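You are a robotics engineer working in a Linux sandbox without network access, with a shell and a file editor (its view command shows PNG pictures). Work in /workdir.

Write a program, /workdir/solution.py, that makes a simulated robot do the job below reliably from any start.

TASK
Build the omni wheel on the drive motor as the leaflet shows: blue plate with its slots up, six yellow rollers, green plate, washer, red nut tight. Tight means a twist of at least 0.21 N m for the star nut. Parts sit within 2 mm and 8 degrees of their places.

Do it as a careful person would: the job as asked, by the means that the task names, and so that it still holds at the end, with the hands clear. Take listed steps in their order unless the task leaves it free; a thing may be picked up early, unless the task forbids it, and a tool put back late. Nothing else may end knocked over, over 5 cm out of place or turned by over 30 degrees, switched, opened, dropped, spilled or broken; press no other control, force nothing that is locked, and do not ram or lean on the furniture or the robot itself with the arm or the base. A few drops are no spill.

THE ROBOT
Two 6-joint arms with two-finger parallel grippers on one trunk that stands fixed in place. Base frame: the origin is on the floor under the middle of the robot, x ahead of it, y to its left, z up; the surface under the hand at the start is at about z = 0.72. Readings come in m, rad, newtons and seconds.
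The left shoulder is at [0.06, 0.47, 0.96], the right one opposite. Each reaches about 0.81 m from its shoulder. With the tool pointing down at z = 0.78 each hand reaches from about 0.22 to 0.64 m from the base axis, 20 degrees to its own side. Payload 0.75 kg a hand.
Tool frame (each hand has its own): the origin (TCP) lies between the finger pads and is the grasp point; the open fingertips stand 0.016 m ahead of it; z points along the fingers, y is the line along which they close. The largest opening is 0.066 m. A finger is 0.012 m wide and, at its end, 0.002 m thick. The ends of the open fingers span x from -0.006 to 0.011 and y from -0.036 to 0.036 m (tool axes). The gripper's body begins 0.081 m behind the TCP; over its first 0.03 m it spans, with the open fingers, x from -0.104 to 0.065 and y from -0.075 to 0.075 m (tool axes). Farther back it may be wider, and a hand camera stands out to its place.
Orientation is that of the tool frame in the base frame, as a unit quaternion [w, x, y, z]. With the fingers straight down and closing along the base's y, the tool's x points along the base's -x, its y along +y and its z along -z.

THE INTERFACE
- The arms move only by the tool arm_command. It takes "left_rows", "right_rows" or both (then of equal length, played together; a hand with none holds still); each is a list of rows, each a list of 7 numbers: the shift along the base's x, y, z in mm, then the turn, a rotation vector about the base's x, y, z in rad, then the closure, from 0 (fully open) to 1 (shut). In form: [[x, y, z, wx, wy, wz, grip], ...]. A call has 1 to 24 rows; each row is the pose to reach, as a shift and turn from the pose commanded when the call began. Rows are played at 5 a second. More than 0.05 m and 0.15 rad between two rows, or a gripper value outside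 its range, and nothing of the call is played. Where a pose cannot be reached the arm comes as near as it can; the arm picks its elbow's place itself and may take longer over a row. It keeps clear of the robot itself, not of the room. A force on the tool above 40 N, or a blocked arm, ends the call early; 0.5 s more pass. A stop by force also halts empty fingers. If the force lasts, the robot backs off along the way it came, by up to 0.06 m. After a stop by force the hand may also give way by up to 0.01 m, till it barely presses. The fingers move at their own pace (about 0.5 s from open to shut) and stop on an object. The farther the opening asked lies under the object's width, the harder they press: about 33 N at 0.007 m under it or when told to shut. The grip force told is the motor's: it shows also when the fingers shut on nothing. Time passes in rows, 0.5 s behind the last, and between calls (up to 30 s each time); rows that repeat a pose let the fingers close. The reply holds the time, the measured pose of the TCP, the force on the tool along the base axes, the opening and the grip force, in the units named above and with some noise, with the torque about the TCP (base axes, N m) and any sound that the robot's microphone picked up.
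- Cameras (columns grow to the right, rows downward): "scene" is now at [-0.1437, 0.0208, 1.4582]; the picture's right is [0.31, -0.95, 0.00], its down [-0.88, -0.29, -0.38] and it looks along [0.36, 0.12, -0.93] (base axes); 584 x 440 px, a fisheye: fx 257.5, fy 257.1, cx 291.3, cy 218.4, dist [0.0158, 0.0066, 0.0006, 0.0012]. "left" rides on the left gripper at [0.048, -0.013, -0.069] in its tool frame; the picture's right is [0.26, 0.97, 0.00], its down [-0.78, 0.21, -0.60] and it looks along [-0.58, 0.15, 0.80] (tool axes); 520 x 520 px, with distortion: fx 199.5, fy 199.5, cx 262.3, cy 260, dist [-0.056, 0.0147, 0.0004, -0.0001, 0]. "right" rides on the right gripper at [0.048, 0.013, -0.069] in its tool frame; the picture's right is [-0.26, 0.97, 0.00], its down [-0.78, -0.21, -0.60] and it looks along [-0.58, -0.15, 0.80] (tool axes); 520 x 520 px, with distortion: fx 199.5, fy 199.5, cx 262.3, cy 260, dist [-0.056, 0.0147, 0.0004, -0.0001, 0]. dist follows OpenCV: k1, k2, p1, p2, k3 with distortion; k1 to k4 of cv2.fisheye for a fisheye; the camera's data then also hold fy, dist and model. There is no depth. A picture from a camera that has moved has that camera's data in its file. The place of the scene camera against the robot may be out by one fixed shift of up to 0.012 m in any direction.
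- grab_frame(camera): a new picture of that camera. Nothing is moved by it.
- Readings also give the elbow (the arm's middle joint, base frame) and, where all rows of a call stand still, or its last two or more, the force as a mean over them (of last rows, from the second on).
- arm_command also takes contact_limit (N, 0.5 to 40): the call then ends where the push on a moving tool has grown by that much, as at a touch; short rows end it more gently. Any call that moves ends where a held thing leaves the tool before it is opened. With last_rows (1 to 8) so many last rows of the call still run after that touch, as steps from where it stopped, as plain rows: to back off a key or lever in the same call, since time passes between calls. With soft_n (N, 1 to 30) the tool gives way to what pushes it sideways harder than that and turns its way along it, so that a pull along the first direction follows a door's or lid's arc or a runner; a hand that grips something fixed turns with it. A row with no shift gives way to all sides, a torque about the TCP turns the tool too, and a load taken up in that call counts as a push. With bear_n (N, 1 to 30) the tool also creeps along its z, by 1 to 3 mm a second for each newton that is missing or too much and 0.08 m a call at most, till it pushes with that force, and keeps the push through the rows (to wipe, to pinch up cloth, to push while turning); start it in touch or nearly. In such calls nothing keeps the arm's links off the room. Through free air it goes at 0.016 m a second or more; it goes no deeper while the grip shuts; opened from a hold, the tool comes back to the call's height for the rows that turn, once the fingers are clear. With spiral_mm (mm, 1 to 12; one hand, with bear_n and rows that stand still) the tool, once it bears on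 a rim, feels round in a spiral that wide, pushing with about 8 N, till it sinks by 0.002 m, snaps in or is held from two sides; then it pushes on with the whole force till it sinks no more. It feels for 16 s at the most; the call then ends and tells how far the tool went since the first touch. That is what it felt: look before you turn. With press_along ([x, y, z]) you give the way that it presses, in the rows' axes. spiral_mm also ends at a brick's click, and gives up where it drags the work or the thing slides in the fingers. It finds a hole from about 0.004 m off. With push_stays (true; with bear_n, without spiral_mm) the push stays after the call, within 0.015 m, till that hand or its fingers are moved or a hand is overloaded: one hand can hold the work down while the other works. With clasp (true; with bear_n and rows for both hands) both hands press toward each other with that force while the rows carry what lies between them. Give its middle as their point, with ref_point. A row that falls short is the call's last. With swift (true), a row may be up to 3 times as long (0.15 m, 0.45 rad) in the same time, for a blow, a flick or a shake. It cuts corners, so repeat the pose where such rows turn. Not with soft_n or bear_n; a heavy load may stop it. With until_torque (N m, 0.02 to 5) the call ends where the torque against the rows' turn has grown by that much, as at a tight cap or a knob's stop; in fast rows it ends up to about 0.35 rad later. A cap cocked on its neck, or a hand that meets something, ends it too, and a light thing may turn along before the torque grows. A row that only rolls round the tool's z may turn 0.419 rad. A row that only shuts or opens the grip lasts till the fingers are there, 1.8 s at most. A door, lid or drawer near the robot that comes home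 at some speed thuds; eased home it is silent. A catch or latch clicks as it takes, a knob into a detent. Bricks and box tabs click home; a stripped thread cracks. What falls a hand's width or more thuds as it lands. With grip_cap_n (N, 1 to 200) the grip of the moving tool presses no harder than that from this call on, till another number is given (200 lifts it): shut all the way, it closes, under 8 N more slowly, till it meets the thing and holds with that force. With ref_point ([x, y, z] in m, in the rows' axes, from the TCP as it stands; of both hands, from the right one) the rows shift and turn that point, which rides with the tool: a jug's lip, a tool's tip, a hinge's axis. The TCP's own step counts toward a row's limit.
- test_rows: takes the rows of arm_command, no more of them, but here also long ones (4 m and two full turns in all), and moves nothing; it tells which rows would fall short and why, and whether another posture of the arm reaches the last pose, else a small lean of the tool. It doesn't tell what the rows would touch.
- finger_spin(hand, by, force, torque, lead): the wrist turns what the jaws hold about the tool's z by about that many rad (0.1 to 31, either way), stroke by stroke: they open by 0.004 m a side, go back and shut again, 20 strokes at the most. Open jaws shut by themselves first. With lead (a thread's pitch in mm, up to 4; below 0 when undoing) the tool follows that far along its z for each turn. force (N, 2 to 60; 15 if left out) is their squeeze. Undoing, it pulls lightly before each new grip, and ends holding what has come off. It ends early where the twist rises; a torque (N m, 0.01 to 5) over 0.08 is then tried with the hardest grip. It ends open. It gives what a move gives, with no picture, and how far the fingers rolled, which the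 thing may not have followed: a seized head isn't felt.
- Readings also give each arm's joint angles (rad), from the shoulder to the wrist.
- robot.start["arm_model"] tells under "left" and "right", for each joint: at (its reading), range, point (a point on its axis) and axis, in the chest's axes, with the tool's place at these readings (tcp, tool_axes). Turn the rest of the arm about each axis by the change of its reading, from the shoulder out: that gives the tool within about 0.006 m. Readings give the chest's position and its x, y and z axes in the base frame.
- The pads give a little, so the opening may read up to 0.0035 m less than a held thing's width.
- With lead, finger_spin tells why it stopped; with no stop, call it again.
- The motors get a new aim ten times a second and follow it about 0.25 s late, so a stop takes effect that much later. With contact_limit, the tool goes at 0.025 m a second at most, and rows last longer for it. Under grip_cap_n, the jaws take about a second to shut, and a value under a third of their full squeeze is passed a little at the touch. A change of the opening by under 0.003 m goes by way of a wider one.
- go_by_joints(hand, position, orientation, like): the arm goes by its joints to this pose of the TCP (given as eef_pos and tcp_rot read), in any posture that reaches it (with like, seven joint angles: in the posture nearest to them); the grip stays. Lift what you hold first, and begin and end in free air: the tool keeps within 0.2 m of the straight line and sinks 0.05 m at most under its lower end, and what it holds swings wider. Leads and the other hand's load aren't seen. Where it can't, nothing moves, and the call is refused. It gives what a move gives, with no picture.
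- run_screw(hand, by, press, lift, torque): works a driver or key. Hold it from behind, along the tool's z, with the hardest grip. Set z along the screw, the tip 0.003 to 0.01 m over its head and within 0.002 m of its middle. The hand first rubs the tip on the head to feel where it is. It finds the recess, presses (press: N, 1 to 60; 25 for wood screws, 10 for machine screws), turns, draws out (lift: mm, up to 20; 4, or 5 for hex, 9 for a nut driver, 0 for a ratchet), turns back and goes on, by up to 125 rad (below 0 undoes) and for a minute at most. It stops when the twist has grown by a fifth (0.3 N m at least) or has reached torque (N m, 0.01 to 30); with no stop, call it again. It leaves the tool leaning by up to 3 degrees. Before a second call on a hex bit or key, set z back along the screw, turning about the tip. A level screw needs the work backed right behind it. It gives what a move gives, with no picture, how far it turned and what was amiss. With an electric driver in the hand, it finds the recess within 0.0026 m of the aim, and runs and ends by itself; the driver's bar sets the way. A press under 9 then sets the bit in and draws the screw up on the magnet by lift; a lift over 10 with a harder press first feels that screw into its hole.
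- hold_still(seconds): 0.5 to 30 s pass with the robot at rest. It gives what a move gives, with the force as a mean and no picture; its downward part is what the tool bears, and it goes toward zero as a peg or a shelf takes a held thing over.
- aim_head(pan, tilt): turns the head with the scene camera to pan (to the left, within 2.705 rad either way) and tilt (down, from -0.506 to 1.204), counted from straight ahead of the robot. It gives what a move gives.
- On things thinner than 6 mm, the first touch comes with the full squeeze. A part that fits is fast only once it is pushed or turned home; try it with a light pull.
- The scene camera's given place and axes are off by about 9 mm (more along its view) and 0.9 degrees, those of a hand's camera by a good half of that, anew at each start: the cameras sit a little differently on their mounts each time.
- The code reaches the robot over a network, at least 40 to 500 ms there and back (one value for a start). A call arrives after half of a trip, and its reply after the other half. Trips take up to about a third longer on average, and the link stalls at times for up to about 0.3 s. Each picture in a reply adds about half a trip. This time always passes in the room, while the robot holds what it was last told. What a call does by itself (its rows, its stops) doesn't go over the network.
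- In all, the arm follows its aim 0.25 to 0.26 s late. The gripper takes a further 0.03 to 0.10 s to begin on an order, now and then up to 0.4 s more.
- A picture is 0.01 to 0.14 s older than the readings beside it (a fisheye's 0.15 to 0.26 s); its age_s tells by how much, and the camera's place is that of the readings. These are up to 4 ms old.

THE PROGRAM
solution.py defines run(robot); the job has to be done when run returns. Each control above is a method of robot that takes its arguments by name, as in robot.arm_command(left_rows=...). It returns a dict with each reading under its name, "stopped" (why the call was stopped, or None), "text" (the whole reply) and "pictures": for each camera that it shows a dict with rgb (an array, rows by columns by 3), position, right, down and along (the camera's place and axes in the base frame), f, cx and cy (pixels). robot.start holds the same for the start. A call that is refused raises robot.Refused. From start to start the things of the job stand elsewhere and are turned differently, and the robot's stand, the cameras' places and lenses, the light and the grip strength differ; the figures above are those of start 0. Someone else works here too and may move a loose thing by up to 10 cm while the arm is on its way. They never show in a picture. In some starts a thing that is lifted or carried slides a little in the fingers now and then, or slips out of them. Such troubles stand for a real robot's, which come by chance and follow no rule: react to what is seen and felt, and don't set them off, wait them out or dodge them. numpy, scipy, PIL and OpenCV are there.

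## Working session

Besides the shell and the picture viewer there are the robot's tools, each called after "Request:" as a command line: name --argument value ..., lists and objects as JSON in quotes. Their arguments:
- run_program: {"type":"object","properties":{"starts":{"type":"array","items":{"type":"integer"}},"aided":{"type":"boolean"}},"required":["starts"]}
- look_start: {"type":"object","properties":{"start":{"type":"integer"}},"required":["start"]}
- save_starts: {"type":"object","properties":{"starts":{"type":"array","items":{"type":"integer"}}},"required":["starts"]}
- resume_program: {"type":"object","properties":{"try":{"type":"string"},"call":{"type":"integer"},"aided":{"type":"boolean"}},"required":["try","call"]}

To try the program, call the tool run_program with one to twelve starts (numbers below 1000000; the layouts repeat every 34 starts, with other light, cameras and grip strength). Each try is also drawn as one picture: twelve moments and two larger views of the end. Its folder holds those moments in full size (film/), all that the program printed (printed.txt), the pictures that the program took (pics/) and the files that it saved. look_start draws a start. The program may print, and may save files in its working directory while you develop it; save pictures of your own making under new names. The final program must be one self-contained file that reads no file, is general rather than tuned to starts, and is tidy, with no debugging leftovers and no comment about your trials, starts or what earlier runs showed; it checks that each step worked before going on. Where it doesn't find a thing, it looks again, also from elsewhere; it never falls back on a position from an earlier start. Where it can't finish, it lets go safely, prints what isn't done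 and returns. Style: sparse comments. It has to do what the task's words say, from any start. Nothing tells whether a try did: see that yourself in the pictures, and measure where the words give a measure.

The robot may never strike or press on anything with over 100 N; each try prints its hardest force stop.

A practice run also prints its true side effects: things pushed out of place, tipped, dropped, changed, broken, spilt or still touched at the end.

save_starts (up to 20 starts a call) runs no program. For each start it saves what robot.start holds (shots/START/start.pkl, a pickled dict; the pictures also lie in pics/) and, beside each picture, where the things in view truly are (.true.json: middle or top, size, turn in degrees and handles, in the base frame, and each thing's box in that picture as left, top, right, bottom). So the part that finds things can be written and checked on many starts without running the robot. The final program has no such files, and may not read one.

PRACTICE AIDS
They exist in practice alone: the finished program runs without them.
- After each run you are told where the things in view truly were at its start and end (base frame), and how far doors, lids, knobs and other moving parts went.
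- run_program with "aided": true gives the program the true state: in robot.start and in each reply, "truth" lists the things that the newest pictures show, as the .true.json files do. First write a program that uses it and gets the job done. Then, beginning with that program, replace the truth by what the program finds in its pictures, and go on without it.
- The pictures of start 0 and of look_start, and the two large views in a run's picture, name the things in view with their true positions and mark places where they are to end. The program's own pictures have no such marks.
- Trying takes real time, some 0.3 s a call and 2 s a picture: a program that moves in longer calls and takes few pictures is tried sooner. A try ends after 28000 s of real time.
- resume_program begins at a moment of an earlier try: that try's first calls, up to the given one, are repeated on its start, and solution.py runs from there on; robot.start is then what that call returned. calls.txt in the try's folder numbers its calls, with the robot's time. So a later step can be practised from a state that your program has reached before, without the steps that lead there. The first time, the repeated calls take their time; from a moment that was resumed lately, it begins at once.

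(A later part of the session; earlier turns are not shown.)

```bash
cd /workdir && cat src/k_job.py src/z_run.py
```

```text
# ---------------------------------------------------------------- the job

HOVER = 38 * MM
RELAY = 25.0
# The twist that counts as tight, with some to spare for the noise of the readings.
FIRM = 0.33
WHEEL = Shape([lathe([(46, 77), (46, 98), (16, 107)], 12)], 1.0)
WHEEL_ROOM = Shape([lathe([(56, 66), (56, 112), (22, 145)], 12)], 1.0)
ORDER = (BLUE, ROLLER, GREEN, WASHER, NUT)


class Seat:
    """A place for a part: the pose T on a base thing, or in the base frame.

    Heights count in mm from there. The part touches nothing above the first of the stages, at the others
    the robot feels whether it still follows, and it may stop short by slack. The fingers stay above floor."""

    def __init__(self, kind, base, T, stages, slack=1.6, floor=-100, twins=None):
        self.kind, self.base, self.T, self.twins = kind, base, T, twins or kind.twins
        self.stages, self.slack, self.floor = np.array(stages) * MM, slack * MM, floor * MM
        self.hover = self.stages[0] + 29 * MM
        self.part, self.tries = None, 0

    def place(self):
        return self.base.T @ self.T if self.base else self.T

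    def tool(self, grip, up=0.0):
        """The tool's pose, grip being that in the part's frame."""
        place = self.place()
        T = place @ grip
        lowest = apply(T, TIP)[2] - TIP_HALF * abs(T[2, 0]) - 0.015 * abs(T[2, 1])
        return shifted(T, max(up, place[2, 3] + self.floor + 0.6 * MM - lowest) * UP)

    def holds(self, thing):
        d = min((gap(self.place() @ twin, thing.T) for twin in self.twins), key=lambda d: np.linalg.norm(d[3:]))
        L("sits", mmdeg(d), thing)
        wide, tilt = (3 * MM, 0.15) if self.kind is ROLLER else (2.2 * MM, 0.11)
        return (np.linalg.norm(d[:2]) < wide and d[2] < self.slack + 0.5 * MM
                and np.linalg.norm(d[3:5]) < tilt and abs(d[5]) < 0.3)


class Bench:
    """The table with all that is known to be on it, and the ways of getting about and looking."""

    def __init__(self, robot):
        self.robot = robot
        self.arms = [Arm(robot, name) for name in HANDS]
        self.gauge = Gauge(self.arms)
        self.motor = self.active = self.clear = self.head_view = None
        self.beside = pose(-BESIDE_LEAFLET)
        self.head_shift = np.zeros(3)
        self.margin = 0.025
        self.loose, self.seats, self.leads = [], [], defaultdict(list)
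        self.missing = False

    def room(self):
        return pose(np.r_[self.motor.T[:2, 3], TABLE], rz(heading(self.motor.T[:3, 0])))

    def leaflet(self):
        return self.room() @ self.beside

    def obstacles(self, *without):
        things = [(t.kind.shape, t.T) for t in self.gauge.things if not t.holder and t not in without]
        return [(WALL, self.room()), (DECK, pose()), (STAND, self.leaflet())] + things

    def hand(self, arm, margin=0.0):
        load = (arm.held.kind, arm.held.T) if arm.held else ()
        return Hand(arm.opening, margin + self.margin + 6 * MM * min(arm.knocks, 2), *load)

    @staticmethod
    def home(arm):
        return arm.chain.ik(pose((0.27, arm.chain.shoulder[1], 1.0), facing(0)))

    def travel(self, arm, q):
        if self.active is not arm:
            self.park()
        self.active = arm
        way, pace = Router(arm.true, arm.q, q, self.hand(arm), self.obstacles()).find()
        L("route", way and len(way), pace)
        if way is None:
            raise Trouble("there is no clear way")
        self.clear = None
        arm.follow([s for a, b in zip(way, way[1:]) for s in arm.divide(a, b, pace)], settle=2)
        self.clear = arm.tool()[2, 3]

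    def park(self):
        if self.active:
            self.travel(self.active, self.home(self.active))
        self.active = None

    def nearest(self, p):
        return min(self.arms, key=lambda arm: max(np.linalg.norm((p - arm.true.shoulder)[:2]), 0.55)
                   - 0.02 * (arm is self.active))

    def picture(self, arm):
        return self.gauge.take(arm, self.robot.grab_frame(camera=arm.name)["pictures"][arm.name])

    def look_at(self, arm, p, distance=0.11, swing=0.0):
        """A picture of the point p, taken about that far from the fingers."""
        toward = heading(p - arm.true.shoulder)
        for yaws, farther in (([swing], 0), ([swing / 2], 0), ([0, -0.5, 0.5], 0), ([0, -0.5, 0.5], 0.04), ([0], 0.1)):
            turns = [facing(toward + yaw, lean) for yaw in yaws for lean in np.arange(0, 1.01, 0.125)]
            poses = [pose(p - R[:, 2] * (distance + farther), R) for R in turns]
            _, i = easiest(arm, poses, self.hand(arm, 0.01), self.obstacles(), most_lean=1.05)
            if i is not None:
                self.travel(arm, arm.angles(poses[i]))
                return self.picture(arm)
        raise Trouble("a place is out of sight")

    def head_picture(self):
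        self.park()
        self.head_view = View(self.robot.grab_frame(camera="scene")["pictures"]["scene"])
        self.head_view.T = shifted(self.head_view.T, self.head_shift)
        return self.head_view

    def survey(self):
        """Finds the leaflet and the motor beside it, roughly."""
        for pan, tilt in ((0, 0.9), (0.25, 0.8), (-0.25, 1.0)):
            self.robot.aim_head(pan=pan, tilt=tilt)
            leaflet, score = find_leaflet(self.head_picture())
            if score > 0.3:
                break
        else:
            raise Hopeless("the leaflet and the motor are not in sight")
        self.correct_head((TABLE - leaflet[2, 3]) * UP)
        self.motor = Thing(MOTOR, pose(find_motor(self.head_view, shifted(leaflet, self.head_shift))))
        self.gauge.expect(self.motor, [16, 16, 2, 2, 2, 15])

    def correct_head(self, shift):
        self.head_shift = self.head_shift + shift
        self.head_view.T = shifted(self.head_view.T, shift)

    def note_leads(self, strength=0.45):
        """Notes where parts seem to lie in the head's last picture."""
        covers = [(STAND_ROOM, self.leaflet()), (WHEEL_ROOM, self.room())]
        for kind in (BLUE, ROLLER, GREEN, NUT):
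            self.leads[kind] = sightings(self.head_view, kind, self.room(), covers, strength)
        L("leads", {kind.name: len(p) for kind, p in self.leads.items()})

    def tune(self, arm):
        """Learns an arm's errors from looks at the motor and at its own fingers.

        Gives the pictures that show the motor, posed in the motor's frame, or none if that didn't work."""
        shots, views = [self.gauge.take(arm, self.robot.start["pictures"][arm.name])], []
        for distance, swing in ((0.15, 0.0), (0.11, 0.8), (0.11, -0.8), (0.2, 0.4), (0.2, -0.4), (0.13, 0.0)):
            guess = self.motor.T
            try:
                view = self.look_at(arm, guess[:3, 3] + 0.06 * UP, distance, swing)
            except Trouble:
                continue
            shots.append(view)
            if self.gauge.measure(view, self.motor, 0.66, askew=True):
                views.append((view, inv(self.motor.T) @ view.T))
                self.correct_head((self.motor.T - guess)[:3, 3] * [1, 1, 0])
            if len(views) > 2 and self.gauge.find_fingers(shots, 0.93):
                break
        else:
            if len(views) < 2 or not self.gauge.find_fingers(shots, 0.75):
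                return []
        for view, T in views:
            view.T = T
        return [view for view, _ in views]

    def retune(self):
        for arm in sorted(self.arms, key=lambda arm: arm is not self.active):
            self.gauge.distrust(arm)
            arm.jaws(arm.WIDE)
            self.tune(arm)

    def begin(self):
        for arm in self.arms:
            arm.pin(arm.q + [0, -0.15, 0.12, 0, 0.03, 0])
            arm.follow(arm.divide(arm.q, self.home(arm), 0.045), False)
        self.survey()
        views = {arm: self.tune(arm) for arm in self.arms}
        self.arms = [arm for arm in self.arms if views[arm]]
        if not self.arms:
            raise Hopeless("the motor can't be made out")
        self.beside = place_leaflet(sum(views.values(), []), self.beside)
        self.margin = 0.0
        self.note_leads()
        L("motor", self.motor, "leaflet", self.leaflet()[:2, 3], heading(self.leaflet()[:3, 0]) / DEG, len(self.arms))

    def drop(self, thing):
        self.gauge.forget(thing)
        self.loose = [t for t in self.loose if t is not thing]
        for seat in self.seats:
            if seat.part is thing:
                seat.part = None

    def lose(self, thing):
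        """Gives a thing up as missing; it will be looked for around where it was."""
        p = thing.place()[:3, 3]
        self.drop(thing)
        self.leads[thing.kind].insert(0, np.r_[p[:2], TABLE + 0.01])
        self.missing |= np.linalg.norm((p - self.motor.T[:3, 3])[:2]) < 0.07

    def lying(self, kind):
        return [t for t in self.loose if t.kind is kind]

    def knows(self, kind, p):
        return any(np.linalg.norm((t.T[:3, 3] - p)[:2]) < 0.02 for t in self.lying(kind))

    def overlaps(self, thing):
        others = [t for t in self.gauge.things if t is not thing and not t.holder]
        return any(np.linalg.norm((t.T - thing.T)[:3, 3]) < min(t.kind.radius, thing.kind.radius)
                   for t in others if t.kind is thing.kind or not self.aloft(t))

    @staticmethod
    def aloft(thing):
        return thing.T[2, 3] > TABLE + 0.05

    def spot(self, view, wanted, tumbled=False):
        """Takes in the loose parts that a hand's picture shows well; the wanted kind may lie tilted."""
        for thing in self.loose:
            if self.gauge.in_sight(view, thing) > 0.7 and not self.gauge.track(view, thing):
                self.drop(thing)
        for kind in (BLUE, GREEN, NUT, ROLLER, WASHER):
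            covers = [(view.fingers, view.arm.tool()), (STAND_ROOM, self.leaflet())] + self.obstacles()[3:]
            covers += [(WHEEL_ROOM, self.room())] * any(seat.part for seat in self.seats)
            if kind is not WASHER:
                points = sightings(view, kind, self.room(), covers)
            elif wanted in (BLUE, WASHER):
                points = washer_sightings(view, self.room(), covers)
            else:
                continue
            for p in points:
                if kind is ROLLER or not self.lying(kind):
                    self.identify(view, kind, p, tumbled and kind is wanted)

    def identify(self, view, kind, p, tumbled):
        sight = p - view.T[:3, 3]
        thing = Thing(kind, pose(p + (kind.rest - kind.height / 2) * UP))
        if np.linalg.norm(sight) > 0.33 or self.overlaps(thing):
            return
        lean = 150 if tumbled else 120 if kind is ROLLER else 30
        self.gauge.expect(thing, [3, 3, 3, lean, lean, 200], (0.025 if tumbled else 0.011) * sight / sight[2])
        share = 0.65 if kind.colour or self.aloft(thing) else 0.8
        found = (self.gauge.measure(view, thing, share, turns=kind.tumbles if tumbled else kind.turns)
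                 and self.gauge.in_sight(view, thing, 0) > 0.45 and not self.overlaps(thing))
        if found and kind is WASHER:
            found = is_washer(view, inv(view.T) @ thing.T, 0.4) and not is_wooden(view, thing.T)
        if found:
            self.gauge.level(thing)
            self.loose.append(thing)
            L("spotted", thing)
        else:
            self.gauge.forget(thing)

    def inspect(self, p, kind, distance=0.12, swing=0.0, tumbled=False):
        arm = self.nearest(p)
        arm.jaws(arm.WIDE)
        with suppress(Trouble):
            self.spot(self.look_at(arm, p, distance, swing), kind, tumbled)

    def look_at_wheel(self, swing):
        p = self.motor.T[:3, 3] + HUB_TOP * UP
        arm = self.nearest(p)
        arm.jaws(arm.WIDE)
        view = self.look_at(arm, p, 0.075, swing)
        self.gauge.measure(view, self.motor, 0.45)
        return view

    def scan(self, seats):
        """Looks for a missing part on these seats and elsewhere on the wheel."""
        kind = seats[0].kind
        places = [seat.place()[:3, 3] + (kind.height / 2 - kind.rest) * UP for seat in seats]
        for swing in (0.7, -0.7, 0):
            if any(map(self.aloft, self.lying(kind))):
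                break
            view = self.look_at_wheel(swing)
            for p, tumbled in product(places, (False, True)):
                self.identify(view, kind, p, tumbled)
            covers = [(view.fingers, view.arm.tool()), (SHAFT, self.motor.T)]
            covers += [(kind.shape, t.T) for t in self.gauge.things if t.kind is kind]
            for p in wheel_sightings(view, kind, self.room(), covers):
                self.identify(view, kind, p, True)
        self.missing = False

    def follow_leads(self, kind, wanted, swings=(0.0,)):
        leads = self.leads[kind]
        while leads and len(self.lying(kind)) < wanted:
            p = leads.pop(0)
            for swing in swings:
                if not self.knows(kind, p):
                    self.inspect(p, kind, 0.12, swing, swing != 0)

    def search(self, seats):
        """Looks for loose parts for these seats, ever more widely as long as none is known."""
        kind, wanted = seats[0].kind, len(seats)
        if self.missing:
            self.scan(seats)
        self.follow_leads(kind, wanted)
        for strength in (0.45, 0.15):
            if not self.lying(kind) and kind.colour:
                self.head_picture()
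                self.note_leads(strength)
                self.follow_leads(kind, wanted, (0.0, 0.7, -0.7))
        sweep = [(0.09, -0.05), (-0.08, -0.06), (-0.08, 0.06), (0.09, 0.05)]
        sweep += [(x, y) for y in (-0.17, -0.3) for x in (-0.1, 0.09)] + [(-0.11, y) for y in (0.17, 0.31, 0.45)]
        for tumbled in (False, True):
            if tumbled and not self.lying(kind):
                self.scan(seats)
            for p in sweep:
                if self.lying(kind):
                    return
                self.inspect(apply(self.room(), (*p, 0)), kind, 0.16, 0.5 * tumbled, tumbled)
        if not self.lying(kind):
            raise Hopeless(f"no {kind.name} is to be seen")


class Job(Bench):
    def __init__(self, robot):
        super().__init__(robot)
        self.setbacks, self.blocked, self.trim, self.pinches = [], [], defaultdict(float), {}
        self.plan = None
        self.fails = 0
        self.tight = False

    # ------------------------------------------------------------ planning

    def taking(self, arm, thing, grip, wheel=False):
        """The strain of a grip on a thing, and the best pose of the tool for it in the thing's frame."""
        obstacles = self.obstacles(thing) + [(WHEEL, self.room())] * wheel
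        if grip is PINCH:
            room, T, self.pinches[arm, thing] = pinch(arm, thing.T, obstacles, HOVER, self.pinches.get((arm, thing)))
            L("pinch", arm.name, round(room / MM, 1), self.pinches[arm, thing])
            return (14 - room / MM, inv(thing.T) @ T) if room > -3 * MM else (np.inf, None)
        ways = [twin @ grip.T for twin in thing.kind.twins]
        strain, i = easiest(arm, [thing.T @ T for T in ways], Hand(grip.opening), obstacles, HOVER, 52 * DEG, True)
< truncated lines 331-586 >
...f.blocked.pop()
        if not self.let_go(arm, seat):
            self.lose(thing)

    def enter(self, thing, seats):
        """Counts a part as built if it sits on one of the seats."""
        for seat in seats:
            if seat.part is None and np.linalg.norm((seat.place() - thing.T)[:3, 3]) < 0.012 and seat.holds(thing):
                seat.part = thing
                self.loose.remove(thing)
                return True
        return False

    def put(self, arm, seat, twin):
        thing = arm.held
        self.lower(arm, seat, twin)
        seen = self.let_go(arm, seat)
        for swing in (0.8, -0.8):
            if seen and self.enter(thing, [seat]):
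                return
            self.gauge.loosen(thing, [1, 1, 2, 40, 40, 40])
            view = self.look_at_wheel(swing)
            self.review_base(view, seat)
            seen |= self.gauge.track(view, thing)
            # A roller among others may show too little of its outline, but it was felt to go in.
            seen |= thing.kind is ROLLER and swing < 0 and bool(self.gauge.shows(view, thing))
        if not seen:
            self.lose(thing)
        if not (seen and self.enter(thing, [seat])):
            raise Trouble(f"the {thing.kind.name} doesn't sit right")

    def check_rollers(self, closely):
        """Makes sure that all rollers still lie in their slots, or that each lies right."""
        doubts = {seat: 0 for seat in self.seats if seat.kind is ROLLER}
        for swing in (0.7, -0.7, 0):
            if doubts:
                view = self.look_at_wheel(swing)
                self.review_base(view, next(iter(doubts)))
            for seat in list(doubts):
                right = self.gauge.shows(view, seat.part)
                if right and closely:
                    right = seat.holds(seat.part) if self.gauge.track(view, seat.part) else None
                L("roller", self.seats.index(seat), right)
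                if right:
                    del doubts[seat]
                elif right is not None:
                    doubts[seat] += 1
        amiss = [seat for seat, count in doubts.items() if count > 1]
        for seat in amiss:
            self.lose(seat.part)
        if amiss:
            raise Trouble("a roller has left its slots")

    def step(self, seats):
        """Takes one part a step nearer to one of these empty seats."""
        arm, kind = self.active, seats[0].kind
        if not (arm and arm.held):
            if kind is GREEN and not any(map(self.aloft, self.lying(kind))):
                self.check_rollers(seats[0].tries > 2)
            if kind is BLUE and seats[0].tries > 2 and not any(map(self.aloft, self.lying(kind))):
                self.retune()
            self.search(seats)
            if any(self.enter(thing, seats) for thing in self.lying(kind)):
                return
            arm, thing, grip, self.plan = self.choose(self.lying(kind), seats)
            L("plan", arm.name, thing, (list(kind.grips) + [PINCH]).index(grip), seats.index(self.plan))
            self.fetch(arm, thing, grip)
            L("checkpoint", self)
        if arm.grip.final and self.fails % 4 < 3:
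            for seat in sorted(seats, key=lambda s: s is not self.plan):
                _, twin = self.placing(arm, seat, arm.grip, inv(arm.held.T))
                if twin is not None:
                    return self.put(arm, seat, twin)
        self.set_aside(arm, seats)
        raise Trouble(f"the {kind.name} has to be gripped anew")

    def look_behind(self):
        """Finds the parts that lie close around the motor or behind it."""
        spots = [apply(self.room(), (0.085, y, 0)) for y in (-0.04, 0.04)]
        for p in sorted(spots, key=lambda p: self.nearest(p) is not self.active):
            self.inspect(p, BLUE, 0.14)

    def in_shadow(self, p):
        """Whether the wheel may be in the way of a hand that reaches for that point."""
        x, y, _ = apply(inv(self.room()), p)
        return x > -0.07 and abs(y) < 0.09 + 0.6 * max(x, 0)

    def clear_way(self):
        """Sets aside one of the parts that would be hard to get at beside the wheel; says whether there was one."""
        arm = self.active
        if not (arm and arm.held):
            for kind in ORDER[1:]:
                leads = self.leads[kind]
                self.leads[kind] = [p for p in leads if not self.in_shadow(p)]
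                for p in filter(self.in_shadow, leads):
                    if not self.knows(kind, p):
                        self.inspect(p, kind)
            hard = []
            for thing in self.loose:
                if thing.kind is not BLUE and self.in_shadow(thing.T[:3, 3]):
                    later, now = self.best_take(thing, True), self.best_take(thing)
                    L("shadow", thing, round(now[0], 1), round(later[0], 1))
                    if now[0] + 4 < later[0]:
                        hard.append((*now, thing))
            if not hard:
                return False
            _, arm, grip, thing = min(hard, key=lambda way: way[0])
            L("plan", arm.name, thing, (list(thing.kind.grips) + [PINCH]).index(grip), "aside")
            self.fetch(arm, thing, grip)
        plate = Thing(BLUE, self.seats_for(BLUE)[0].place())
        self.set_aside(arm, self.seats_for(arm.held.kind, plate))
        return True

    def recover(self):
        """Gets the hand clear after a step that went wrong."""
        arm = self.active
        if arm is None:
            return
        arm.rest()
        if arm.held and arm.opening < arm.grip.width - 5 * MM:
            self.lose(arm.held)
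            arm.held = None
        if not arm.held and arm.closure == 1:
            arm.jaws(arm.opening + 13 * MM)
        if self.clear and self.clear - arm.tool()[2, 3] > 8 * MM:
            arm.glide(pose(np.r_[arm.tool()[:2, 3], self.clear], arm.tool()[:3, :3]), free=False)

    def persist(self, action):
        """Repeats an action till it goes through."""
        for self.fails in range(14):
            try:
                if self.fails:
                    self.recover()
                L("checkpoint", self)
                return action()
            except (Trouble, self.robot.Refused) as trouble:
                L("trouble", trouble)
                reason = trouble
        raise Hopeless(reason)

    def seats_for(self, kind, plate=None):
        if kind is BLUE:
            return [Seat(kind, self.motor, pose(BLUE_TOP * UP, rz(SIXTH / 2)), (25.7, 18, 9, -0.5), 2)]
        if kind is ROLLER:
            pocket = pose((POCKET, 0, -AXLE_DEPTH), rz(np.pi / 2))
            return [Seat(kind, plate, twin @ pocket, (12.5, 6, -0.3), floor=AXLE_DEPTH / MM) for twin in BLUE.twins]
        if kind is GREEN:
            return [Seat(kind, plate, pose(0.4 * MM * UP), (17.1, 10, 4, -0.7))]
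        if kind is WASHER:
            return [Seat(kind, self.motor, pose(HUB_TOP * UP), (20.2, 12, 3), 7, floor=0)]
        return [Seat(kind, self.motor, pose(NUT_START * UP), (8, 1, -1.5), 2.5, twins=WASHER.twins)]

    def advance(self):
        """Does the next step of the leaflet."""
        for kind in ORDER:
            if all(seat.kind is not kind for seat in self.seats):
                self.seats += self.seats_for(kind, self.seats and self.seats[0].part)
            empty = [seat for seat in self.seats if seat.kind is kind and seat.part is None]
            if empty:
                return self.step(empty)
        self.tighten()

    # ------------------------------------------------------------ tightening

    def sweep(self, nut):
        """The arm and the grip for turning the nut, the yaw at which a stroke ends, and its greatest length."""
        best = (np.inf, None)
        for arm in self.arms:
            yaws = heading(nut.T[:3, 3] - arm.true.shoulder) + np.arange(-9, 10) * 12 * DEG
            for grip in (grip for grip in NUT.grips if grip.final):
                strain = [easiest(arm, [pose(nut.T[:3, 3], rz(yaw)) @ grip.T], Hand(grip.opening),
                                  self.obstacles(nut), HOVER)[0] for yaw in yaws]
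                for steps, extra in ((6, 3.0), (11, 0.0)):
                    worst = np.array([max(strain[i:i + steps + 1]) for i in range(len(yaws) - steps)])
                    total = worst.min() + extra + self.dislike(arm, grip, nut.T[:3, 3])
                    if total < best[0]:
                        best = (total, (arm, grip, yaws[worst.argmin()], steps * 12 * DEG))
        if best[1] is None:
            raise Hopeless("there is no room to turn the nut")
        L("strokes", best[0], best[1][0].name, NUT.grips.index(best[1][1]), best[1][2] / DEG, best[1][3] / DEG)
        return best[1]

    def about_nut(self, T, angle, sink=0.0):
        axis = pose(self.seats[-1].part.T[:3, 3])
        return axis @ pose(-sink * UP, rz(angle)) @ inv(axis) @ T

    def arc(self, arm, T, angle, pace, sink=0.0):
        """Joint angles that turn the tool about the nut's axis, from the pose T on."""
        shares = np.linspace(0, 1, 2 + int(abs(angle) / pace))[1:]
        return [arm.angles(self.about_nut(T, angle * s, sink * s)) for s in shares]

    @staticmethod
    def twist(arm):
        return arm.reply[arm.name + "_ft_torque"][2]

    def firm_up(self, arm, angle, idle):
        """Turns on in small steps, feeling after each; says whether the twist has risen enough above the idle one."""
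        if arm.adrift:
            arm.pin(arm.q)
        start, opening = arm.tool(), arm.opening
        aims, _ = arm.lead(self.arc(arm, start, -angle, 3 * DEG))
        done, count = 0, 3
        while done < len(aims):
            some = aims[done:done + count]
            arm.send(some + some[-1:] * 3)
            L("firm", round(gap(start, arm.tool())[5] / DEG, 1), self.twist(arm), arm.opening, arm.reply[arm.name + "_wrist_force"])
            rise = self.twist(arm) - idle
            if rise > FIRM or abs(arm.opening - opening) > 1.2 * MM:
                # A wider grip means that the fingers begin to ride up the lobes.
                return rise > 0.8 * FIRM
            done, count = done + count, 3 if done and rise < 0.15 else 1
        return False

    def tighten(self):
        nut, cover = self.seats[-1].part, self.seats[-3].part
        arm, grip, end, room = self.sweep(nut)

        def length():
            return room - (end + room - heading(nut.T[:3, 0])) % SIXTH

        def start():
            return pose(nut.T[:3, 3], rz(end + length())) @ grip.T

        def height():
            return nut.T[2, 3] - cover.T[2, 3] - GREEN.height - WASHER.height

        self.setbacks.append((arm, grip, nut.T[:3, 3]))
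        self.close_in(arm, nut, grip, lambda: inv(nut.T) @ start())
        heights, twists, met, askew = [], [0.12], False, 0
        while len(heights) < 90:
            heights.append(height())
            stalled = len(heights) > 5 and heights[-6] - height() < 0.6 * MM
            self.squeeze(arm, NUT, grip)
            before, wanted, firm = arm.tool(), length(), False
            if met or min(heights) < (1.5 if stalled else 0.9) * MM:
                met, firm = False, self.firm_up(arm, wanted, np.median(twists))
            else:
                sink = (4 if stalled else 1) * MM
                try:
                    arm.follow(self.arc(arm, before, -wanted, 0.11, sink), False, until_torque=0.3)
                    twists.append(self.twist(arm))
                    met = twists[-1] > np.median(twists) + 0.15
                    firm = twists[-1] > np.median(twists) + 1.7 * FIRM
                except Interrupted:
                    met = True
            turned = gap(before, arm.tool())[5]
            L("stroke", len(heights), round(wanted / DEG), round(turned / DEG, 1), "height", round(height() / MM, 2), arm.opening,
              arm.reply[arm.name + "_ft_torque"], arm.reply[arm.name + "_wrist_force"], met, firm)
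            if arm.opening < grip.width - 5 * MM:
                raise Trouble("the fingers have slipped off the nut")
            if firm and height() > 2 * MM:
                # Stiff so high up, the nut has gone on askew.
                askew += 1
                if askew > 3:
                    raise Hopeless("the nut binds before it is down")
                arm.follow(self.arc(arm, arm.tool(), room - wanted - turned, 0.11), False)
                turned, firm = gap(before, arm.tool())[5], False
            arm.jaws(grip.opening)
            nut.T = nudged(nut.T, np.array([0, 0, turned * PITCH / (2 * np.pi), 0, 0, turned]))
            if firm:
                self.tight = True
                return
            self.wind_back(arm, start())
            view = self.picture(arm)
            self.gauge.measure(view, cover, 0.45)
            self.gauge.loosen(nut, [0.1, 0.1, 0.2, 3, 3, 60])
            if not self.gauge.measure(view, nut, 0.45):
                raise Trouble("the nut can't be made out")
            L("miss", mmdeg(gap(arm.tool(), start())), nut)
            if abs(gap(arm.tool(), start())[5]) > 0.08:
                self.wind_back(arm, start())
            for _ in range(2):
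                if np.linalg.norm(apply(start(), TIP) - apply(arm.tool(), TIP)) > 1.2 * MM:
                    arm.slide(apply(start(), TIP), TIP, 0.1, False)
            if len(heights) % 6 == 5:
                L("checkpoint", self)
        raise Hopeless("the nut doesn't come tight")

    def wind_back(self, arm, T):
        """Swings the open fingers round the nut to the pose T."""
        angle = gap(arm.tool(), T)[5]
        arm.follow(self.arc(arm, self.about_nut(T, -angle), angle, 0.13), False)

    # ------------------------------------------------------------ the whole

    def assemble(self):
        for _ in range(8):
            if self.seats or not self.persist(self.clear_way):
                break
        for _ in range(30):
            if not self.tight:
                self.persist(self.advance)

    def build(self):
        self.begin()
        self.look_behind()
        self.assemble()

    def withdraw(self):
        """Sets down what is held and takes the hands clear."""
        self.recover()
        if self.active and self.active.held:
            self.set_aside(self.active, [])
        self.park()

    def undone(self):
        built = [seat.kind for seat in self.seats if seat.part]
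        lacking = [kind for kind in ORDER if built.count(kind) < (6 if kind is ROLLER else 1)]
        return ", ".join([kind.name + "s" * (kind is ROLLER) for kind in lacking] + ["tightening"])
def run(robot):
    job = Job(robot)
    try:
        job.build()
    except Exception as reason:
        print(f"Giving up: {reason}.")
    try:
        job.persist(job.withdraw)
    except Exception as reason:
        print(f"The hands are not clear: {reason}.")
    print("The wheel is built and its nut is tight." if job.tight else f"Not done: {job.undone()}.")
```

Request:
run_program --starts '[158,159,160,161,162,163,164,165,166,167,168,169]'

```text
start 158: the program ran to its end; ended at 1201 s after 584 calls; force stops 0; side effects: none; picture: runs/034_start158/film.png
truly, at the start (base frame, m): slotted plate middle [0.378, -0.104, 0.742], turned -74.0 degrees; wheel roller middle [0.304, 0.411, 0.73], turned -128.0 degrees; wheel roller middle [0.342, 0.095, 0.73], turned -69.0 degrees; wheel roller middle [0.403, 0.141, 0.73], turned 48.0 degrees; wheel roller middle [0.28, 0.066, 0.73], turned 102.0 degrees; wheel roller middle [0.29, 0.246, 0.73], turned 143.0 degrees; wheel roller middle [0.421, 0.193, 0.73], turned 93.0 degrees; cover plate middle [0.527, -0.063, 0.728], turned -58.0 degrees; thick washer middle [0.386, -0.189, 0.741], turned -84.0 degrees; star nut middle [0.357, 0.019, 0.732], turned 0.0 degrees; roller holder middle [0.355, 0.25, 0.726], turned -90.0 degrees; wheel leaflet middle [0.546, 0.353, 0.853], turned -91.0 degrees; plate holder middle [0.381, -0.134, 0.731], turned -84.0 degrees
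truly, at the end (base frame, m): slotted plate middle [0.45, 0.065, 0.805], turned -151.0 degrees; wheel roller middle [0.449, 0.031, 0.807], turned -1.0 degrees; wheel roller middle [0.42, 0.048, 0.807], turned 120.0 degrees; wheel roller middle [0.45, 0.098, 0.807], turned 180.0 degrees; wheel roller middle [0.479, 0.047, 0.807], turned 59.0 degrees; wheel roller middle [0.42, 0.082, 0.807], turned -121.0 degrees; cover plate middle [0.45, 0.065, 0.818], turned -31.0 degrees; thick washer middle [0.45, 0.065, 0.828], turned 22.0 degrees; star nut middle [0.45, 0.065, 0.843], turned -73.0 degrees; wheel leaflet middle [0.546, 0.353, 0.853], turned -91.0 degrees; roller holder middle [0.355, 0.25, 0.726], turned -90.0 degrees
The wheel is built and its nut is tight.

start 159: the program ran to its end; ended at 1049 s after 581 calls; force stops 0; side effects: none; picture: runs/034_start159/film.png
truly, at the start (base frame, m): slotted plate middle [0.355, -0.111, 0.742], turned -65.0 degrees; wheel roller middle [0.571, 0.052, 0.73], turned 85.0 degrees; wheel roller middle [0.331, -0.013, 0.73], turned 72.0 degrees; wheel roller middle [0.252, 0.184, 0.73], turned 51.0 degrees; wheel roller middle [0.285, 0.128, 0.73], turned 104.0 degrees; wheel roller middle [0.566, 0.092, 0.73], turned 104.0 degrees; wheel roller middle [0.294, 0.041, 0.73], turned 90.0 degrees; cover plate middle [0.503, -0.076, 0.728], turned -139.0 degrees; thick washer middle [0.377, -0.193, 0.741], turned -75.0 degrees; star nut middle [0.352, 0.083, 0.732], turned -4.0 degrees; plate holder middle [0.363, -0.14, 0.731], turned -75.0 degrees; roller holder middle [0.355, 0.25, 0.726], turned -90.0 degrees
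truly, at the end (base frame, m): slotted plate middle [0.45, 0.065, 0.805], turned 28.0 degrees; wheel roller middle [0.449, 0.031, 0.807], turned -2.0 degrees; wheel roller middle [0.42, 0.049, 0.807], turned -62.0 degrees; wheel roller middle [0.48, 0.081, 0.807], turned -62.0 degrees; wheel roller middle [0.478, 0.047, 0.807], turned 58.0 degrees; wheel roller middle [0.451, 0.098, 0.807], turned 178.0 degrees; wheel roller middle [0.421, 0.083, 0.807], turned 58.0 degrees; cover plate middle [0.45, 0.065, 0.818], turned -152.0 degrees; thick washer middle [0.449, 0.065, 0.828], turned -121.0 degrees; star nut middle [0.45, 0.065, 0.843], turned -76.0 degrees; wheel leaflet middle [0.531, 0.362, 0.853], turned -87.0 degrees; roller holder middle [0.355, 0.25, 0.726], turned -90.0 degrees; plate holder middle [0.361, -0.143, 0.731], turned -75.0 degrees
The wheel is built and its nut is tight.

start 160: the program ran to its end; ended at 917 s after 577 calls; force stops 0; side effects: none; picture: runs/034_start160/film.png
truly, at the start (base frame, m): slotted plate middle [0.444, -0.048, 0.742], turned -92.0 degrees; wheel roller middle [0.361, 0.416, 0.73], turned -40.0 degrees; wheel roller middle [0.378, 0.062, 0.73], turned -121.0 degrees; wheel roller middle [0.336, -0.038, 0.73], turned -166.0 degrees; wheel roller middle [0.41, 0.135, 0.73], turned 143.0 degrees; wheel roller middle [0.444, 0.37, 0.73], turned 168.0 degrees; wheel roller middle [0.34, -0.178, 0.73], turned 103.0 degrees; cover plate middle [0.597, -0.118, 0.728], turned 179.0 degrees; thick washer middle [0.427, -0.131, 0.741], turned -102.0 degrees; star nut middle [0.605, -0.225, 0.732], turned 49.0 degrees; roller holder middle [0.405, 0.25, 0.726], turned -90.0 degrees;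 plate holder middle [0.438, -0.078, 0.731], turned -102.0 degrees; wheel leaflet middle [0.585, 0.343, 0.853], turned -90.0 degrees
truly, at the end (base frame, m): slotted plate middle [0.5, 0.065, 0.805], turned -87.0 degrees; wheel roller middle [0.53, 0.05, 0.807], turned -117.0 degrees; wheel roller middle [0.502, 0.031, 0.807], turned -178.0 degrees; wheel roller middle [0.47, 0.081, 0.807], turned -116.0 degrees; wheel roller middle [0.498, 0.099, 0.807], turned 3.0 degrees; wheel roller middle [0.471, 0.047, 0.807], turned -57.0 degrees; cover plate middle [0.5, 0.065, 0.818], turned -147.0 degrees; thick washer middle [0.5, 0.065, 0.828], turned -28.0 degrees; star nut middle [0.5, 0.065, 0.843], turned 74.0 degrees; roller holder middle [0.405, 0.25, 0.726], turned -90.0 degrees; wheel leaflet middle [0.585, 0.343, 0.853], turned -90.0 degrees
The wheel is built and its nut is tight.

start 161: the program ran to its end; ended at 1239 s after 778 calls; force stops 0; side effects: none; picture: runs/034_start161/film.png
truly, at the start (base frame, m): slotted plate middle [0.436, -0.161, 0.742], turned -95.0 degrees; wheel roller middle [0.333, 0.282, 0.73], turned 101.0 degrees; wheel roller middle [0.295, -0.19, 0.73], turned -179.0 degrees; wheel roller middle [0.29, 0.141, 0.73], turned -67.0 degrees; wheel roller middle [0.381, 0.319, 0.73], turned 168.0 degrees; wheel roller middle [0.325, -0.02, 0.73], turned 60.0 degrees; wheel roller middle [0.489, -0.061, 0.738], turned 52.0 degrees; cover plate middle [0.356, -0.349, 0.728], turned -129.0 degrees; thick washer middle [0.414, -0.243, 0.741], turned -105.0 degrees; star nut middle [0.572, -0.184, 0.732], turned -20.0 degrees; roller holder middle [0.355, 0.15, 0.726], turned -90.0 degrees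; plate holder middle [0.428, -0.19, 0.731], turned -105.0 degrees; wheel leaflet middle [0.541, 0.246, 0.853], turned -88.0 degrees
truly, at the end (base frame, m): slotted plate middle [0.45, -0.035, 0.805], turned -91.0 degrees; wheel roller middle [0.45, -0.001, 0.807], turned -1.0 degrees; wheel roller middle [0.479, -0.052, 0.807], turned 59.0 degrees; wheel roller middle [0.421, -0.017, 0.807], turned 60.0 degrees; wheel roller middle [0.48, -0.018, 0.807], turned 119.0 degrees; wheel roller middle [0.449, -0.069, 0.807], turned -1.0 degrees; wheel roller middle [0.421, -0.052, 0.807], turned -62.0 degrees; cover plate middle [0.45, -0.035, 0.818], turned 29.0 degrees; thick washer middle [0.45, -0.035, 0.828], turned 30.0 degrees; star nut middle [0.45, -0.035, 0.843], turned 47.0 degrees; wheel leaflet middle [0.541, 0.246, 0.853], turned -88.0 degrees; plate holder middle [0.428, -0.19, 0.731], turned -105.0 degrees; roller holder middle [0.355, 0.15, 0.726], turned -90.0 degrees
The wheel is built and its nut is tight.

start 162: the program ran to its end; ended at 1054 s after 597 calls; force stops 0; side effects: none; picture: runs/034_start162/film.png
truly, at the start (base frame, m): slotted plate middle [0.368, -0.021, 0.742], turned -58.0 degrees; wheel roller middle [0.349, 0.497, 0.73], turned 14.0 degrees; wheel roller middle [0.367, 0.167, 0.73], turned 118.0 degrees; wheel roller middle [0.289, 0.283, 0.73], turned -147.0 degrees; wheel roller middle [0.287, 0.195, 0.73], turned 75.0 degrees; wheel roller middle [0.36, 0.24, 0.731], turned -18.0 degrees; wheel roller middle [0.548, 0.18, 0.73], turned -129.0 degrees; cover plate middle [0.544, 0.049, 0.728], turned -143.0 degrees; thick washer middle [0.4, -0.1, 0.741], turned -68.0 degrees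; star nut middle [0.339, 0.221, 0.732], turned 0.0 degrees; plate holder middle [0.379, -0.048, 0.731], turned -68.0 degrees; roller holder middle [0.355, 0.35, 0.726], turned -90.0 degrees; wheel leaflet middle [0.524, 0.459, 0.853], turned -88.0 degrees
truly, at the end (base frame, m): slotted plate middle [0.45, 0.165, 0.805], turned 29.0 degrees; wheel roller middle [0.451, 0.198, 0.807], turned 179.0 degrees; wheel roller middle [0.45, 0.131, 0.807], turned -1.0 degrees; wheel roller middle [0.479, 0.147, 0.807], turned -121.0 degrees; wheel roller middle [0.421, 0.182, 0.807], turned 59.0 degrees; wheel roller middle [0.42, 0.149, 0.807], turned -61.0 degrees; cover plate middle [0.45, 0.165, 0.818], turned -91.0 degrees; thick washer middle [0.45, 0.165, 0.828], turned 7.0 degrees; star nut middle [0.45, 0.165, 0.843], turned 122.0 degrees; roller holder middle [0.355, 0.35, 0.726], turned -90.0 degrees; wheel leaflet middle [0.524, 0.459, 0.853], turned -88.0 degrees
The wheel is built and its nut is tight.

start 163: the program ran to its end; ended at 914 s after 545 calls; force stops 0; side effects: none; picture: runs/034_start163/film.png
truly, at the start (base frame, m): slotted plate middle [0.381, -0.156, 0.742], turned -84.0 degrees; wheel roller middle [0.392, 0.33, 0.73], turned -9.0 degrees; wheel roller middle [0.324, 0.177, 0.73], turned -45.0 degrees; wheel roller middle [0.459, -0.019, 0.738], turned -91.0 degrees; wheel roller middle [0.477, 0.248, 0.731], turned 148.0 degrees; wheel roller middle [0.408, -0.009, 0.73], turned -49.0 degrees; wheel roller middle [0.376, 0.266, 0.731], turned -150.0 degrees; cover plate middle [0.526, -0.186, 0.728], turned -10.0 degrees; thick washer middle [0.375, -0.241, 0.741], turned -94.0 degrees; star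 nut middle [0.621, -0.133, 0.732], turned 143.0 degrees; plate holder middle [0.379, -0.186, 0.731], turned -94.0 degrees; roller holder middle [0.405, 0.15, 0.726], turned -90.0 degrees; wheel leaflet middle [0.591, 0.255, 0.853], turned -90.0 degrees
truly, at the end (base frame, m): slotted plate middle [0.5, -0.035, 0.805], turned -150.0 degrees; wheel roller middle [0.5, -0.069, 0.807], turned 0.0 degrees; wheel roller middle [0.471, -0.018, 0.807], turned -120.0 degrees; wheel roller middle [0.471, -0.052, 0.807], turned 119.0 degrees; wheel roller middle [0.5, -0.001, 0.807], turned 0.0 degrees; wheel roller middle [0.53, -0.018, 0.807], turned -61.0 degrees; wheel roller middle [0.529, -0.052, 0.807], turned 59.0 degrees; cover plate middle [0.5, -0.035, 0.818], turned -30.0 degrees; star nut middle [0.5, -0.035, 0.843], turned 139.0 degrees; plate holder middle [0.38, -0.185, 0.731], turned -94.0 degrees; wheel leaflet middle [0.591, 0.255, 0.853], turned -90.0 degrees; roller holder middle [0.405, 0.15, 0.726], turned -90.0 degrees
The wheel is built and its nut is tight.

start 164: the program ran to its end; ended at 987 s after 593 calls; force stops 0; side effects: none; picture: runs/034_start164/film.png
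truly, at the start (base frame, m): slotted plate middle [0.345, -0.206, 0.742], turned -79.0 degrees; wheel roller middle [0.34, 0.03, 0.73], turned -114.0 degrees; wheel roller middle [0.36, -0.06, 0.73], turned -89.0 degrees; wheel roller middle [0.266, 0.136, 0.73], turned 116.0 degrees; wheel roller middle [0.318, 0.302, 0.73], turned -107.0 degrees; wheel roller middle [0.581, -0.048, 0.73], turned 153.0 degrees; wheel roller middle [0.315, -0.029, 0.73], turned -114.0 degrees; cover plate middle [0.534, -0.193, 0.728], turned -172.0 degrees; thick washer middle [0.346, -0.291, 0.741], turned -89.0 degrees; star nut middle [0.472, -0.363, 0.732], turned -121.0 degrees; roller holder middle [0.355, 0.15, 0.726], turned -90.0 degrees; wheel leaflet middle [0.541, 0.255, 0.853], turned -90.0 degrees; plate holder middle [0.345, -0.236, 0.731], turned -89.0 degrees
truly, at the end (base frame, m): slotted plate middle [0.45, -0.035, 0.805], turned 29.0 degrees; wheel roller middle [0.42, -0.052, 0.807], turned -61.0 degrees; wheel roller middle [0.479, -0.019, 0.807], turned 119.0 degrees; wheel roller middle [0.45, -0.001, 0.807], turned 178.0 degrees; wheel roller middle [0.479, -0.053, 0.807], turned 59.0 degrees; wheel roller middle [0.449, -0.069, 0.807], turned 0.0 degrees; wheel roller middle [0.421, -0.018, 0.807], turned 59.0 degrees; cover plate middle [0.45, -0.035, 0.818], turned -150.0 degrees; thick washer middle [0.45, -0.035, 0.828], turned 48.0 degrees; star nut middle [0.45, -0.035, 0.843], turned 134.0 degrees; plate holder middle [0.345, -0.236, 0.731], turned -89.0 degrees; wheel leaflet middle [0.541, 0.255, 0.853], turned -90.0 degrees; roller holder middle [0.355, 0.15, 0.726], turned -90.0 degrees
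The wheel is built and its nut is tight.

start 165: the program ran to its end; ended at 1019 s after 575 calls; force stops 0; side effects: none; picture: runs/034_start165/film.png
truly, at the start (base frame, m): slotted plate middle [0.395, -0.204, 0.742], turned -76.0 degrees; wheel roller middle [0.36, -0.003, 0.73], turned 56.0 degrees; wheel roller middle [0.351, -0.055, 0.73], turned 116.0 degrees; wheel roller middle [0.34, 0.281, 0.73], turned 8.0 degrees; wheel roller middle [0.378, -0.104, 0.731], turned -74.0 degrees; wheel roller middle [0.325, -0.116, 0.73], turned -155.0 degrees; wheel roller middle [0.411, 0.221, 0.731], turned 42.0 degrees; cover plate middle [0.551, -0.227, 0.728], turned -93.0 degrees; thick washer middle [0.401, -0.289, 0.741], turned -86.0 degrees; star nut middle [0.348, -0.421, 0.732], turned -164.0 degrees; roller holder middle [0.362, 0.121, 0.726], turned -89.0 degrees; wheel leaflet middle [0.541, 0.205, 0.853], turned -89.0 degrees; plate holder middle [0.397, -0.234, 0.731], turned -86.0 degrees
truly, at the end (base frame, m): slotted plate middle [0.45, -0.085, 0.805], turned -150.0 degrees; wheel roller middle [0.45, -0.118, 0.807], turned -180.0 degrees; wheel roller middle [0.451, -0.051, 0.807], turned -180.0 degrees; wheel roller middle [0.48, -0.067, 0.807], turned -60.0 degrees; wheel roller middle [0.421, -0.067, 0.807], turned 59.0 degrees; cover plate middle [0.45, -0.085, 0.818], turned -90.0 degrees; thick washer middle [0.45, -0.085, 0.828], turned 97.0 degrees; star nut middle [0.45, -0.085, 0.843], turned 45.0 degrees; plate holder middle [0.396, -0.234, 0.731], turned -87.0 degrees; folded orange t-shirt middle [0.2, 0.813, 0.772], turned -90.0 degrees; wheel leaflet middle [0.541, 0.205, 0.853], turned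 -89.0 degrees; folded orange t-shirt middle [0.2, 0.808, 0.751], turned -89.0 degrees; folded orange t-shirt middle [0.2, 0.813, 0.73], turned -91.0 degrees
The wheel is built and its nut is tight.

start 166: the program ran to its end; ended at 1195 s after 623 calls; force stops 0; side effects: none; picture: runs/034_start166/film.png
truly, at the start (base frame, m): slotted plate middle [0.42, -0.031, 0.742], turned -97.0 degrees; wheel roller middle [0.347, 0.51, 0.73], turned -61.0 degrees; wheel roller middle [0.333, 0.192, 0.73], turned -40.0 degrees; wheel roller middle [0.293, 0.04, 0.73], turned -171.0 degrees; wheel roller middle [0.553, 0.135, 0.73], turned 37.0 degrees; wheel roller middle [0.296, 0.137, 0.73], turned 155.0 degrees; cover plate middle [0.593, -0.003, 0.728], turned 51.0 degrees; thick washer middle [0.396, -0.113, 0.741], turned -107.0 degrees; star nut middle [0.58, -0.128, 0.732], turned -144.0 degrees; plate holder middle [0.412, -0.06, 0.731], turned -107.0 degrees; roller holder middle [0.355, 0.35, 0.726], turned -90.0 degrees
truly, at the end (base frame, m): slotted plate middle [0.45, 0.165, 0.805], turned -31.0 degrees; wheel roller middle [0.48, 0.147, 0.807], turned -120.0 degrees; wheel roller middle [0.451, 0.199, 0.807], turned 0.0 degrees; wheel roller middle [0.449, 0.131, 0.807], turned 179.0 degrees; wheel roller middle [0.421, 0.182, 0.807], turned 59.0 degrees; wheel roller middle [0.421, 0.149, 0.807], turned 119.0 degrees; cover plate middle [0.45, 0.165, 0.818], turned 149.0 degrees; thick washer middle [0.45, 0.165, 0.828], turned -31.0 degrees; star nut middle [0.45, 0.165, 0.843], turned 1.0 degrees; roller holder middle [0.355, 0.35, 0.726], turned -90.0 degrees; wheel leaflet middle [0.535, 0.454, 0.853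], turned -90.0 degrees
The wheel is built and its nut is tight.

start 167: the program ran to its end; ended at 1376 s after 705 calls; force stops 0; side effects: none; picture: runs/034_start167/film.png
truly, at the start (base frame, m): slotted plate middle [0.351, -0.147, 0.742], turned -60.0 degrees; wheel roller middle [0.327, 0.29, 0.73], turned -86.0 degrees; wheel roller middle [0.386, 0.041, 0.73], turned -158.0 degrees; wheel roller middle [0.318, 0.03, 0.73], turned -131.0 degrees; wheel roller middle [0.375, 0.284, 0.73], turned -120.0 degrees; wheel roller middle [0.361, -0.018, 0.73], turned 15.0 degrees; wheel roller middle [0.471, -0.145, 0.731], turned -166.0 degrees; cover plate middle [0.544, -0.203, 0.728], turned -98.0 degrees; thick washer middle [0.381, -0.227, 0.741], turned -70.0 degrees; star nut middle [0.566, -0.346, 0.732], turned 82.0 degrees; roller holder middle [0.355, 0.15, 0.726], turned -90.0 degrees; wheel leaflet middle [0.541, 0.255, 0.853], turned -90.0 degrees; plate holder middle [0.362, -0.175, 0.731], turned -70.0 degrees
truly, at the end (base frame, m): slotted plate middle [0.45, -0.035, 0.805], turned 27.0 degrees; wheel roller middle [0.451, -0.001, 0.807], turned -3.0 degrees; wheel roller middle [0.448, -0.069, 0.807], turned -2.0 degrees; wheel roller middle [0.48, -0.02, 0.807], turned -63.0 degrees; wheel roller middle [0.421, -0.017, 0.807], turned 57.0 degrees; wheel roller middle [0.478, -0.053, 0.807], turned -123.0 degrees; wheel roller middle [0.42, -0.051, 0.807], turned 118.0 degrees; cover plate middle [0.45, -0.035, 0.818], turned -92.0 degrees; thick washer middle [0.45, -0.036, 0.828], turned 41.0 degrees; star nut middle [0.45, -0.035, 0.843], turned 165.0 degrees; wheel leaflet middle [0.541, 0.255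, 0.853], turned -90.0 degrees; plate holder middle [0.362, -0.176, 0.731], turned -70.0 degrees; roller holder middle [0.355, 0.15, 0.726], turned -90.0 degrees
The wheel is built and its nut is tight.

start 168: the program ran to its end; ended at 1045 s after 569 calls; force stops 0; side effects: none; picture: runs/034_start168/film.png
truly, at the start (base frame, m): slotted plate middle [0.465, -0.226, 0.742], turned -67.0 degrees; wheel roller middle [0.333, -0.079, 0.73], turned -102.0 degrees; wheel roller middle [0.35, -0.132, 0.73], turned -38.0 degrees; wheel roller middle [0.337, 0.251, 0.731], turned -164.0 degrees; wheel roller middle [0.295, 0.23, 0.73], turned -57.0 degrees; wheel roller middle [0.357, 0.281, 0.73], turned -67.0 degrees; wheel roller middle [0.283, 0.028, 0.73], turned 79.0 degrees; cover plate middle [0.489, -0.416, 0.728], turned -140.0 degrees; thick washer middle [0.484, -0.308, 0.741], turned -77.0 degrees; star nut middle [0.591, -0.371, 0.732], turned -157.0 degrees; roller holder middle [0.373, 0.107, 0.726], turned -94.0 degrees; wheel leaflet middle [0.54, 0.204, 0.853], turned -92.0 degrees; plate holder middle [0.472, -0.255, 0.731], turned -77.0 degrees
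truly, at the end (base frame, m): slotted plate middle [0.45, -0.085, 0.805], turned -150.0 degrees; wheel roller middle [0.421, -0.102, 0.807], turned -59.0 degrees; wheel roller middle [0.479, -0.067, 0.807], turned -59.0 degrees; wheel roller middle [0.42, -0.068, 0.807], turned 60.0 degrees; wheel roller middle [0.45, -0.051, 0.807], turned 0.0 degrees; wheel roller middle [0.48, -0.101, 0.807], turned -120.0 degrees; wheel roller middle [0.451, -0.119, 0.807], turned 0.0 degrees; cover plate middle [0.45, -0.085, 0.818], turned 31.0 degrees; thick washer middle [0.451, -0.085, 0.828], turned -94.0 degrees; star nut middle [0.45, -0.085, 0.843], turned -56.0 degrees; plate holder middle [0.471, -0.255, 0.731], turned -77.0 degrees; folded orange t-shirt middle [0.2, 0.813, 0.772], turned -90.0 degrees; folded orange t-shirt middle [0.2, 0.808, 0.751], turned -89.0 degrees; wheel leaflet middle [0.54, 0.204, 0.853], turned -92.0 degrees; folded orange t-shirt middle [0.2, 0.813, 0.73], turned -91.0 degrees
The wheel is built and its nut is tight.

start 169: the program ran to its end; ended at 1052 s after 658 calls; force stops 0; side effects: none; picture: runs/034_start169/film.png
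truly, at the start (base frame, m): slotted plate middle [0.416, -0.311, 0.742], turned -82.0 degrees; wheel roller middle [0.384, 0.199, 0.73], turned 115.0 degrees; wheel roller middle [0.303, 0.078, 0.739], turned 29.0 degrees; wheel roller middle [0.492, -0.143, 0.738], turned -11.0 degrees; wheel roller middle [0.54, -0.092, 0.73], turned 56.0 degrees; wheel roller middle [0.416, 0.024, 0.73], turned -70.0 degrees; cover plate middle [0.339, -0.158, 0.728], turned -139.0 degrees; thick washer middle [0.412, -0.396, 0.741], turned -92.0 degrees; star nut middle [0.32, -0.32, 0.732], turned 69.0 degrees; roller holder middle [0.343, 0.048, 0.726], turned -92.0 degrees; wheel leaflet middle [0.541, 0.155, 0.853], turned -90.0 degrees; plate holder middle [0.414, -0.341, 0.731], turned -92.0 degrees
truly, at the end (base frame, m): slotted plate middle [0.45, -0.135, 0.805], turned 30.0 degrees; wheel roller middle [0.45, -0.169, 0.807], turned 0.0 degrees; wheel roller middle [0.421, -0.117, 0.807], turned -121.0 degrees; wheel roller middle [0.45, -0.101, 0.807], turned 0.0 degrees; wheel roller middle [0.479, -0.152, 0.807], turned 60.0 degrees; wheel roller middle [0.42, -0.152, 0.807], turned 119.0 degrees; cover plate middle [0.45, -0.135, 0.818], turned -90.0 degrees; thick washer middle [0.45, -0.135, 0.828], turned 148.0 degrees; star nut middle [0.45, -0.135, 0.843], turned -59.0 degrees; plate holder middle [0.414, -0.341, 0.731], turned -92.0 degrees; folded orange t-shirt middle [0.2, 0.763, 0.772], turned -90.0 degrees; folded orange t-shirt middle [0.2, 0.758, 0.751], turned -89.0 degrees; folded orange t-shirt middle [0.2, 0.763, 0.73], turned -91.0 degrees
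The wheel is built and its nut is tight.
```

```bash
cd /workdir && cp solution.py tmp/solution_034.py; ls runs/034_start165 runs/034_start165/film; ls runs/034_start165/pics | wc -l; ls runs/034_start165/pics | tail -5; tail -20 runs/034_start165/calls.txt | cut -c1-400
```

```text
runs/034_start165:
calls.txt
film
film.png
pics
printed.txt
solution.py

runs/034_start165/film:
00_0s.png
01_34s.png
02_77s.png
03_111s.png
04_160s.png
05_227s.png
06_352s.png
07_485s.png
08_632s.png
09_750s.png
10_881s.png
11_1019s.png
228
589_right.png
595_right.json
595_right.png
615_right.json
615_right.png
556 984.7 s arm_command
557 986.0 s arm_command
558 990.4 s arm_command
559 990.5 s grab_frame
560 992.0 s arm_command
561 993.3 s arm_command
562 995.2 s arm_command
563 996.7 s arm_command
564 998.7 s arm_command
565 1000.6 s arm_command
566 1002.5 s arm_command
567 1004.0 s arm_command
568 1005.5 s arm_command
569 1007.1 s arm_command
570 1008.6 s arm_command
571 1010.1 s arm_command
572 1011.2 s arm_command
573 1012.4 s hold_still
574 1014.5 s arm_command
575 1018.7 s arm_command
```

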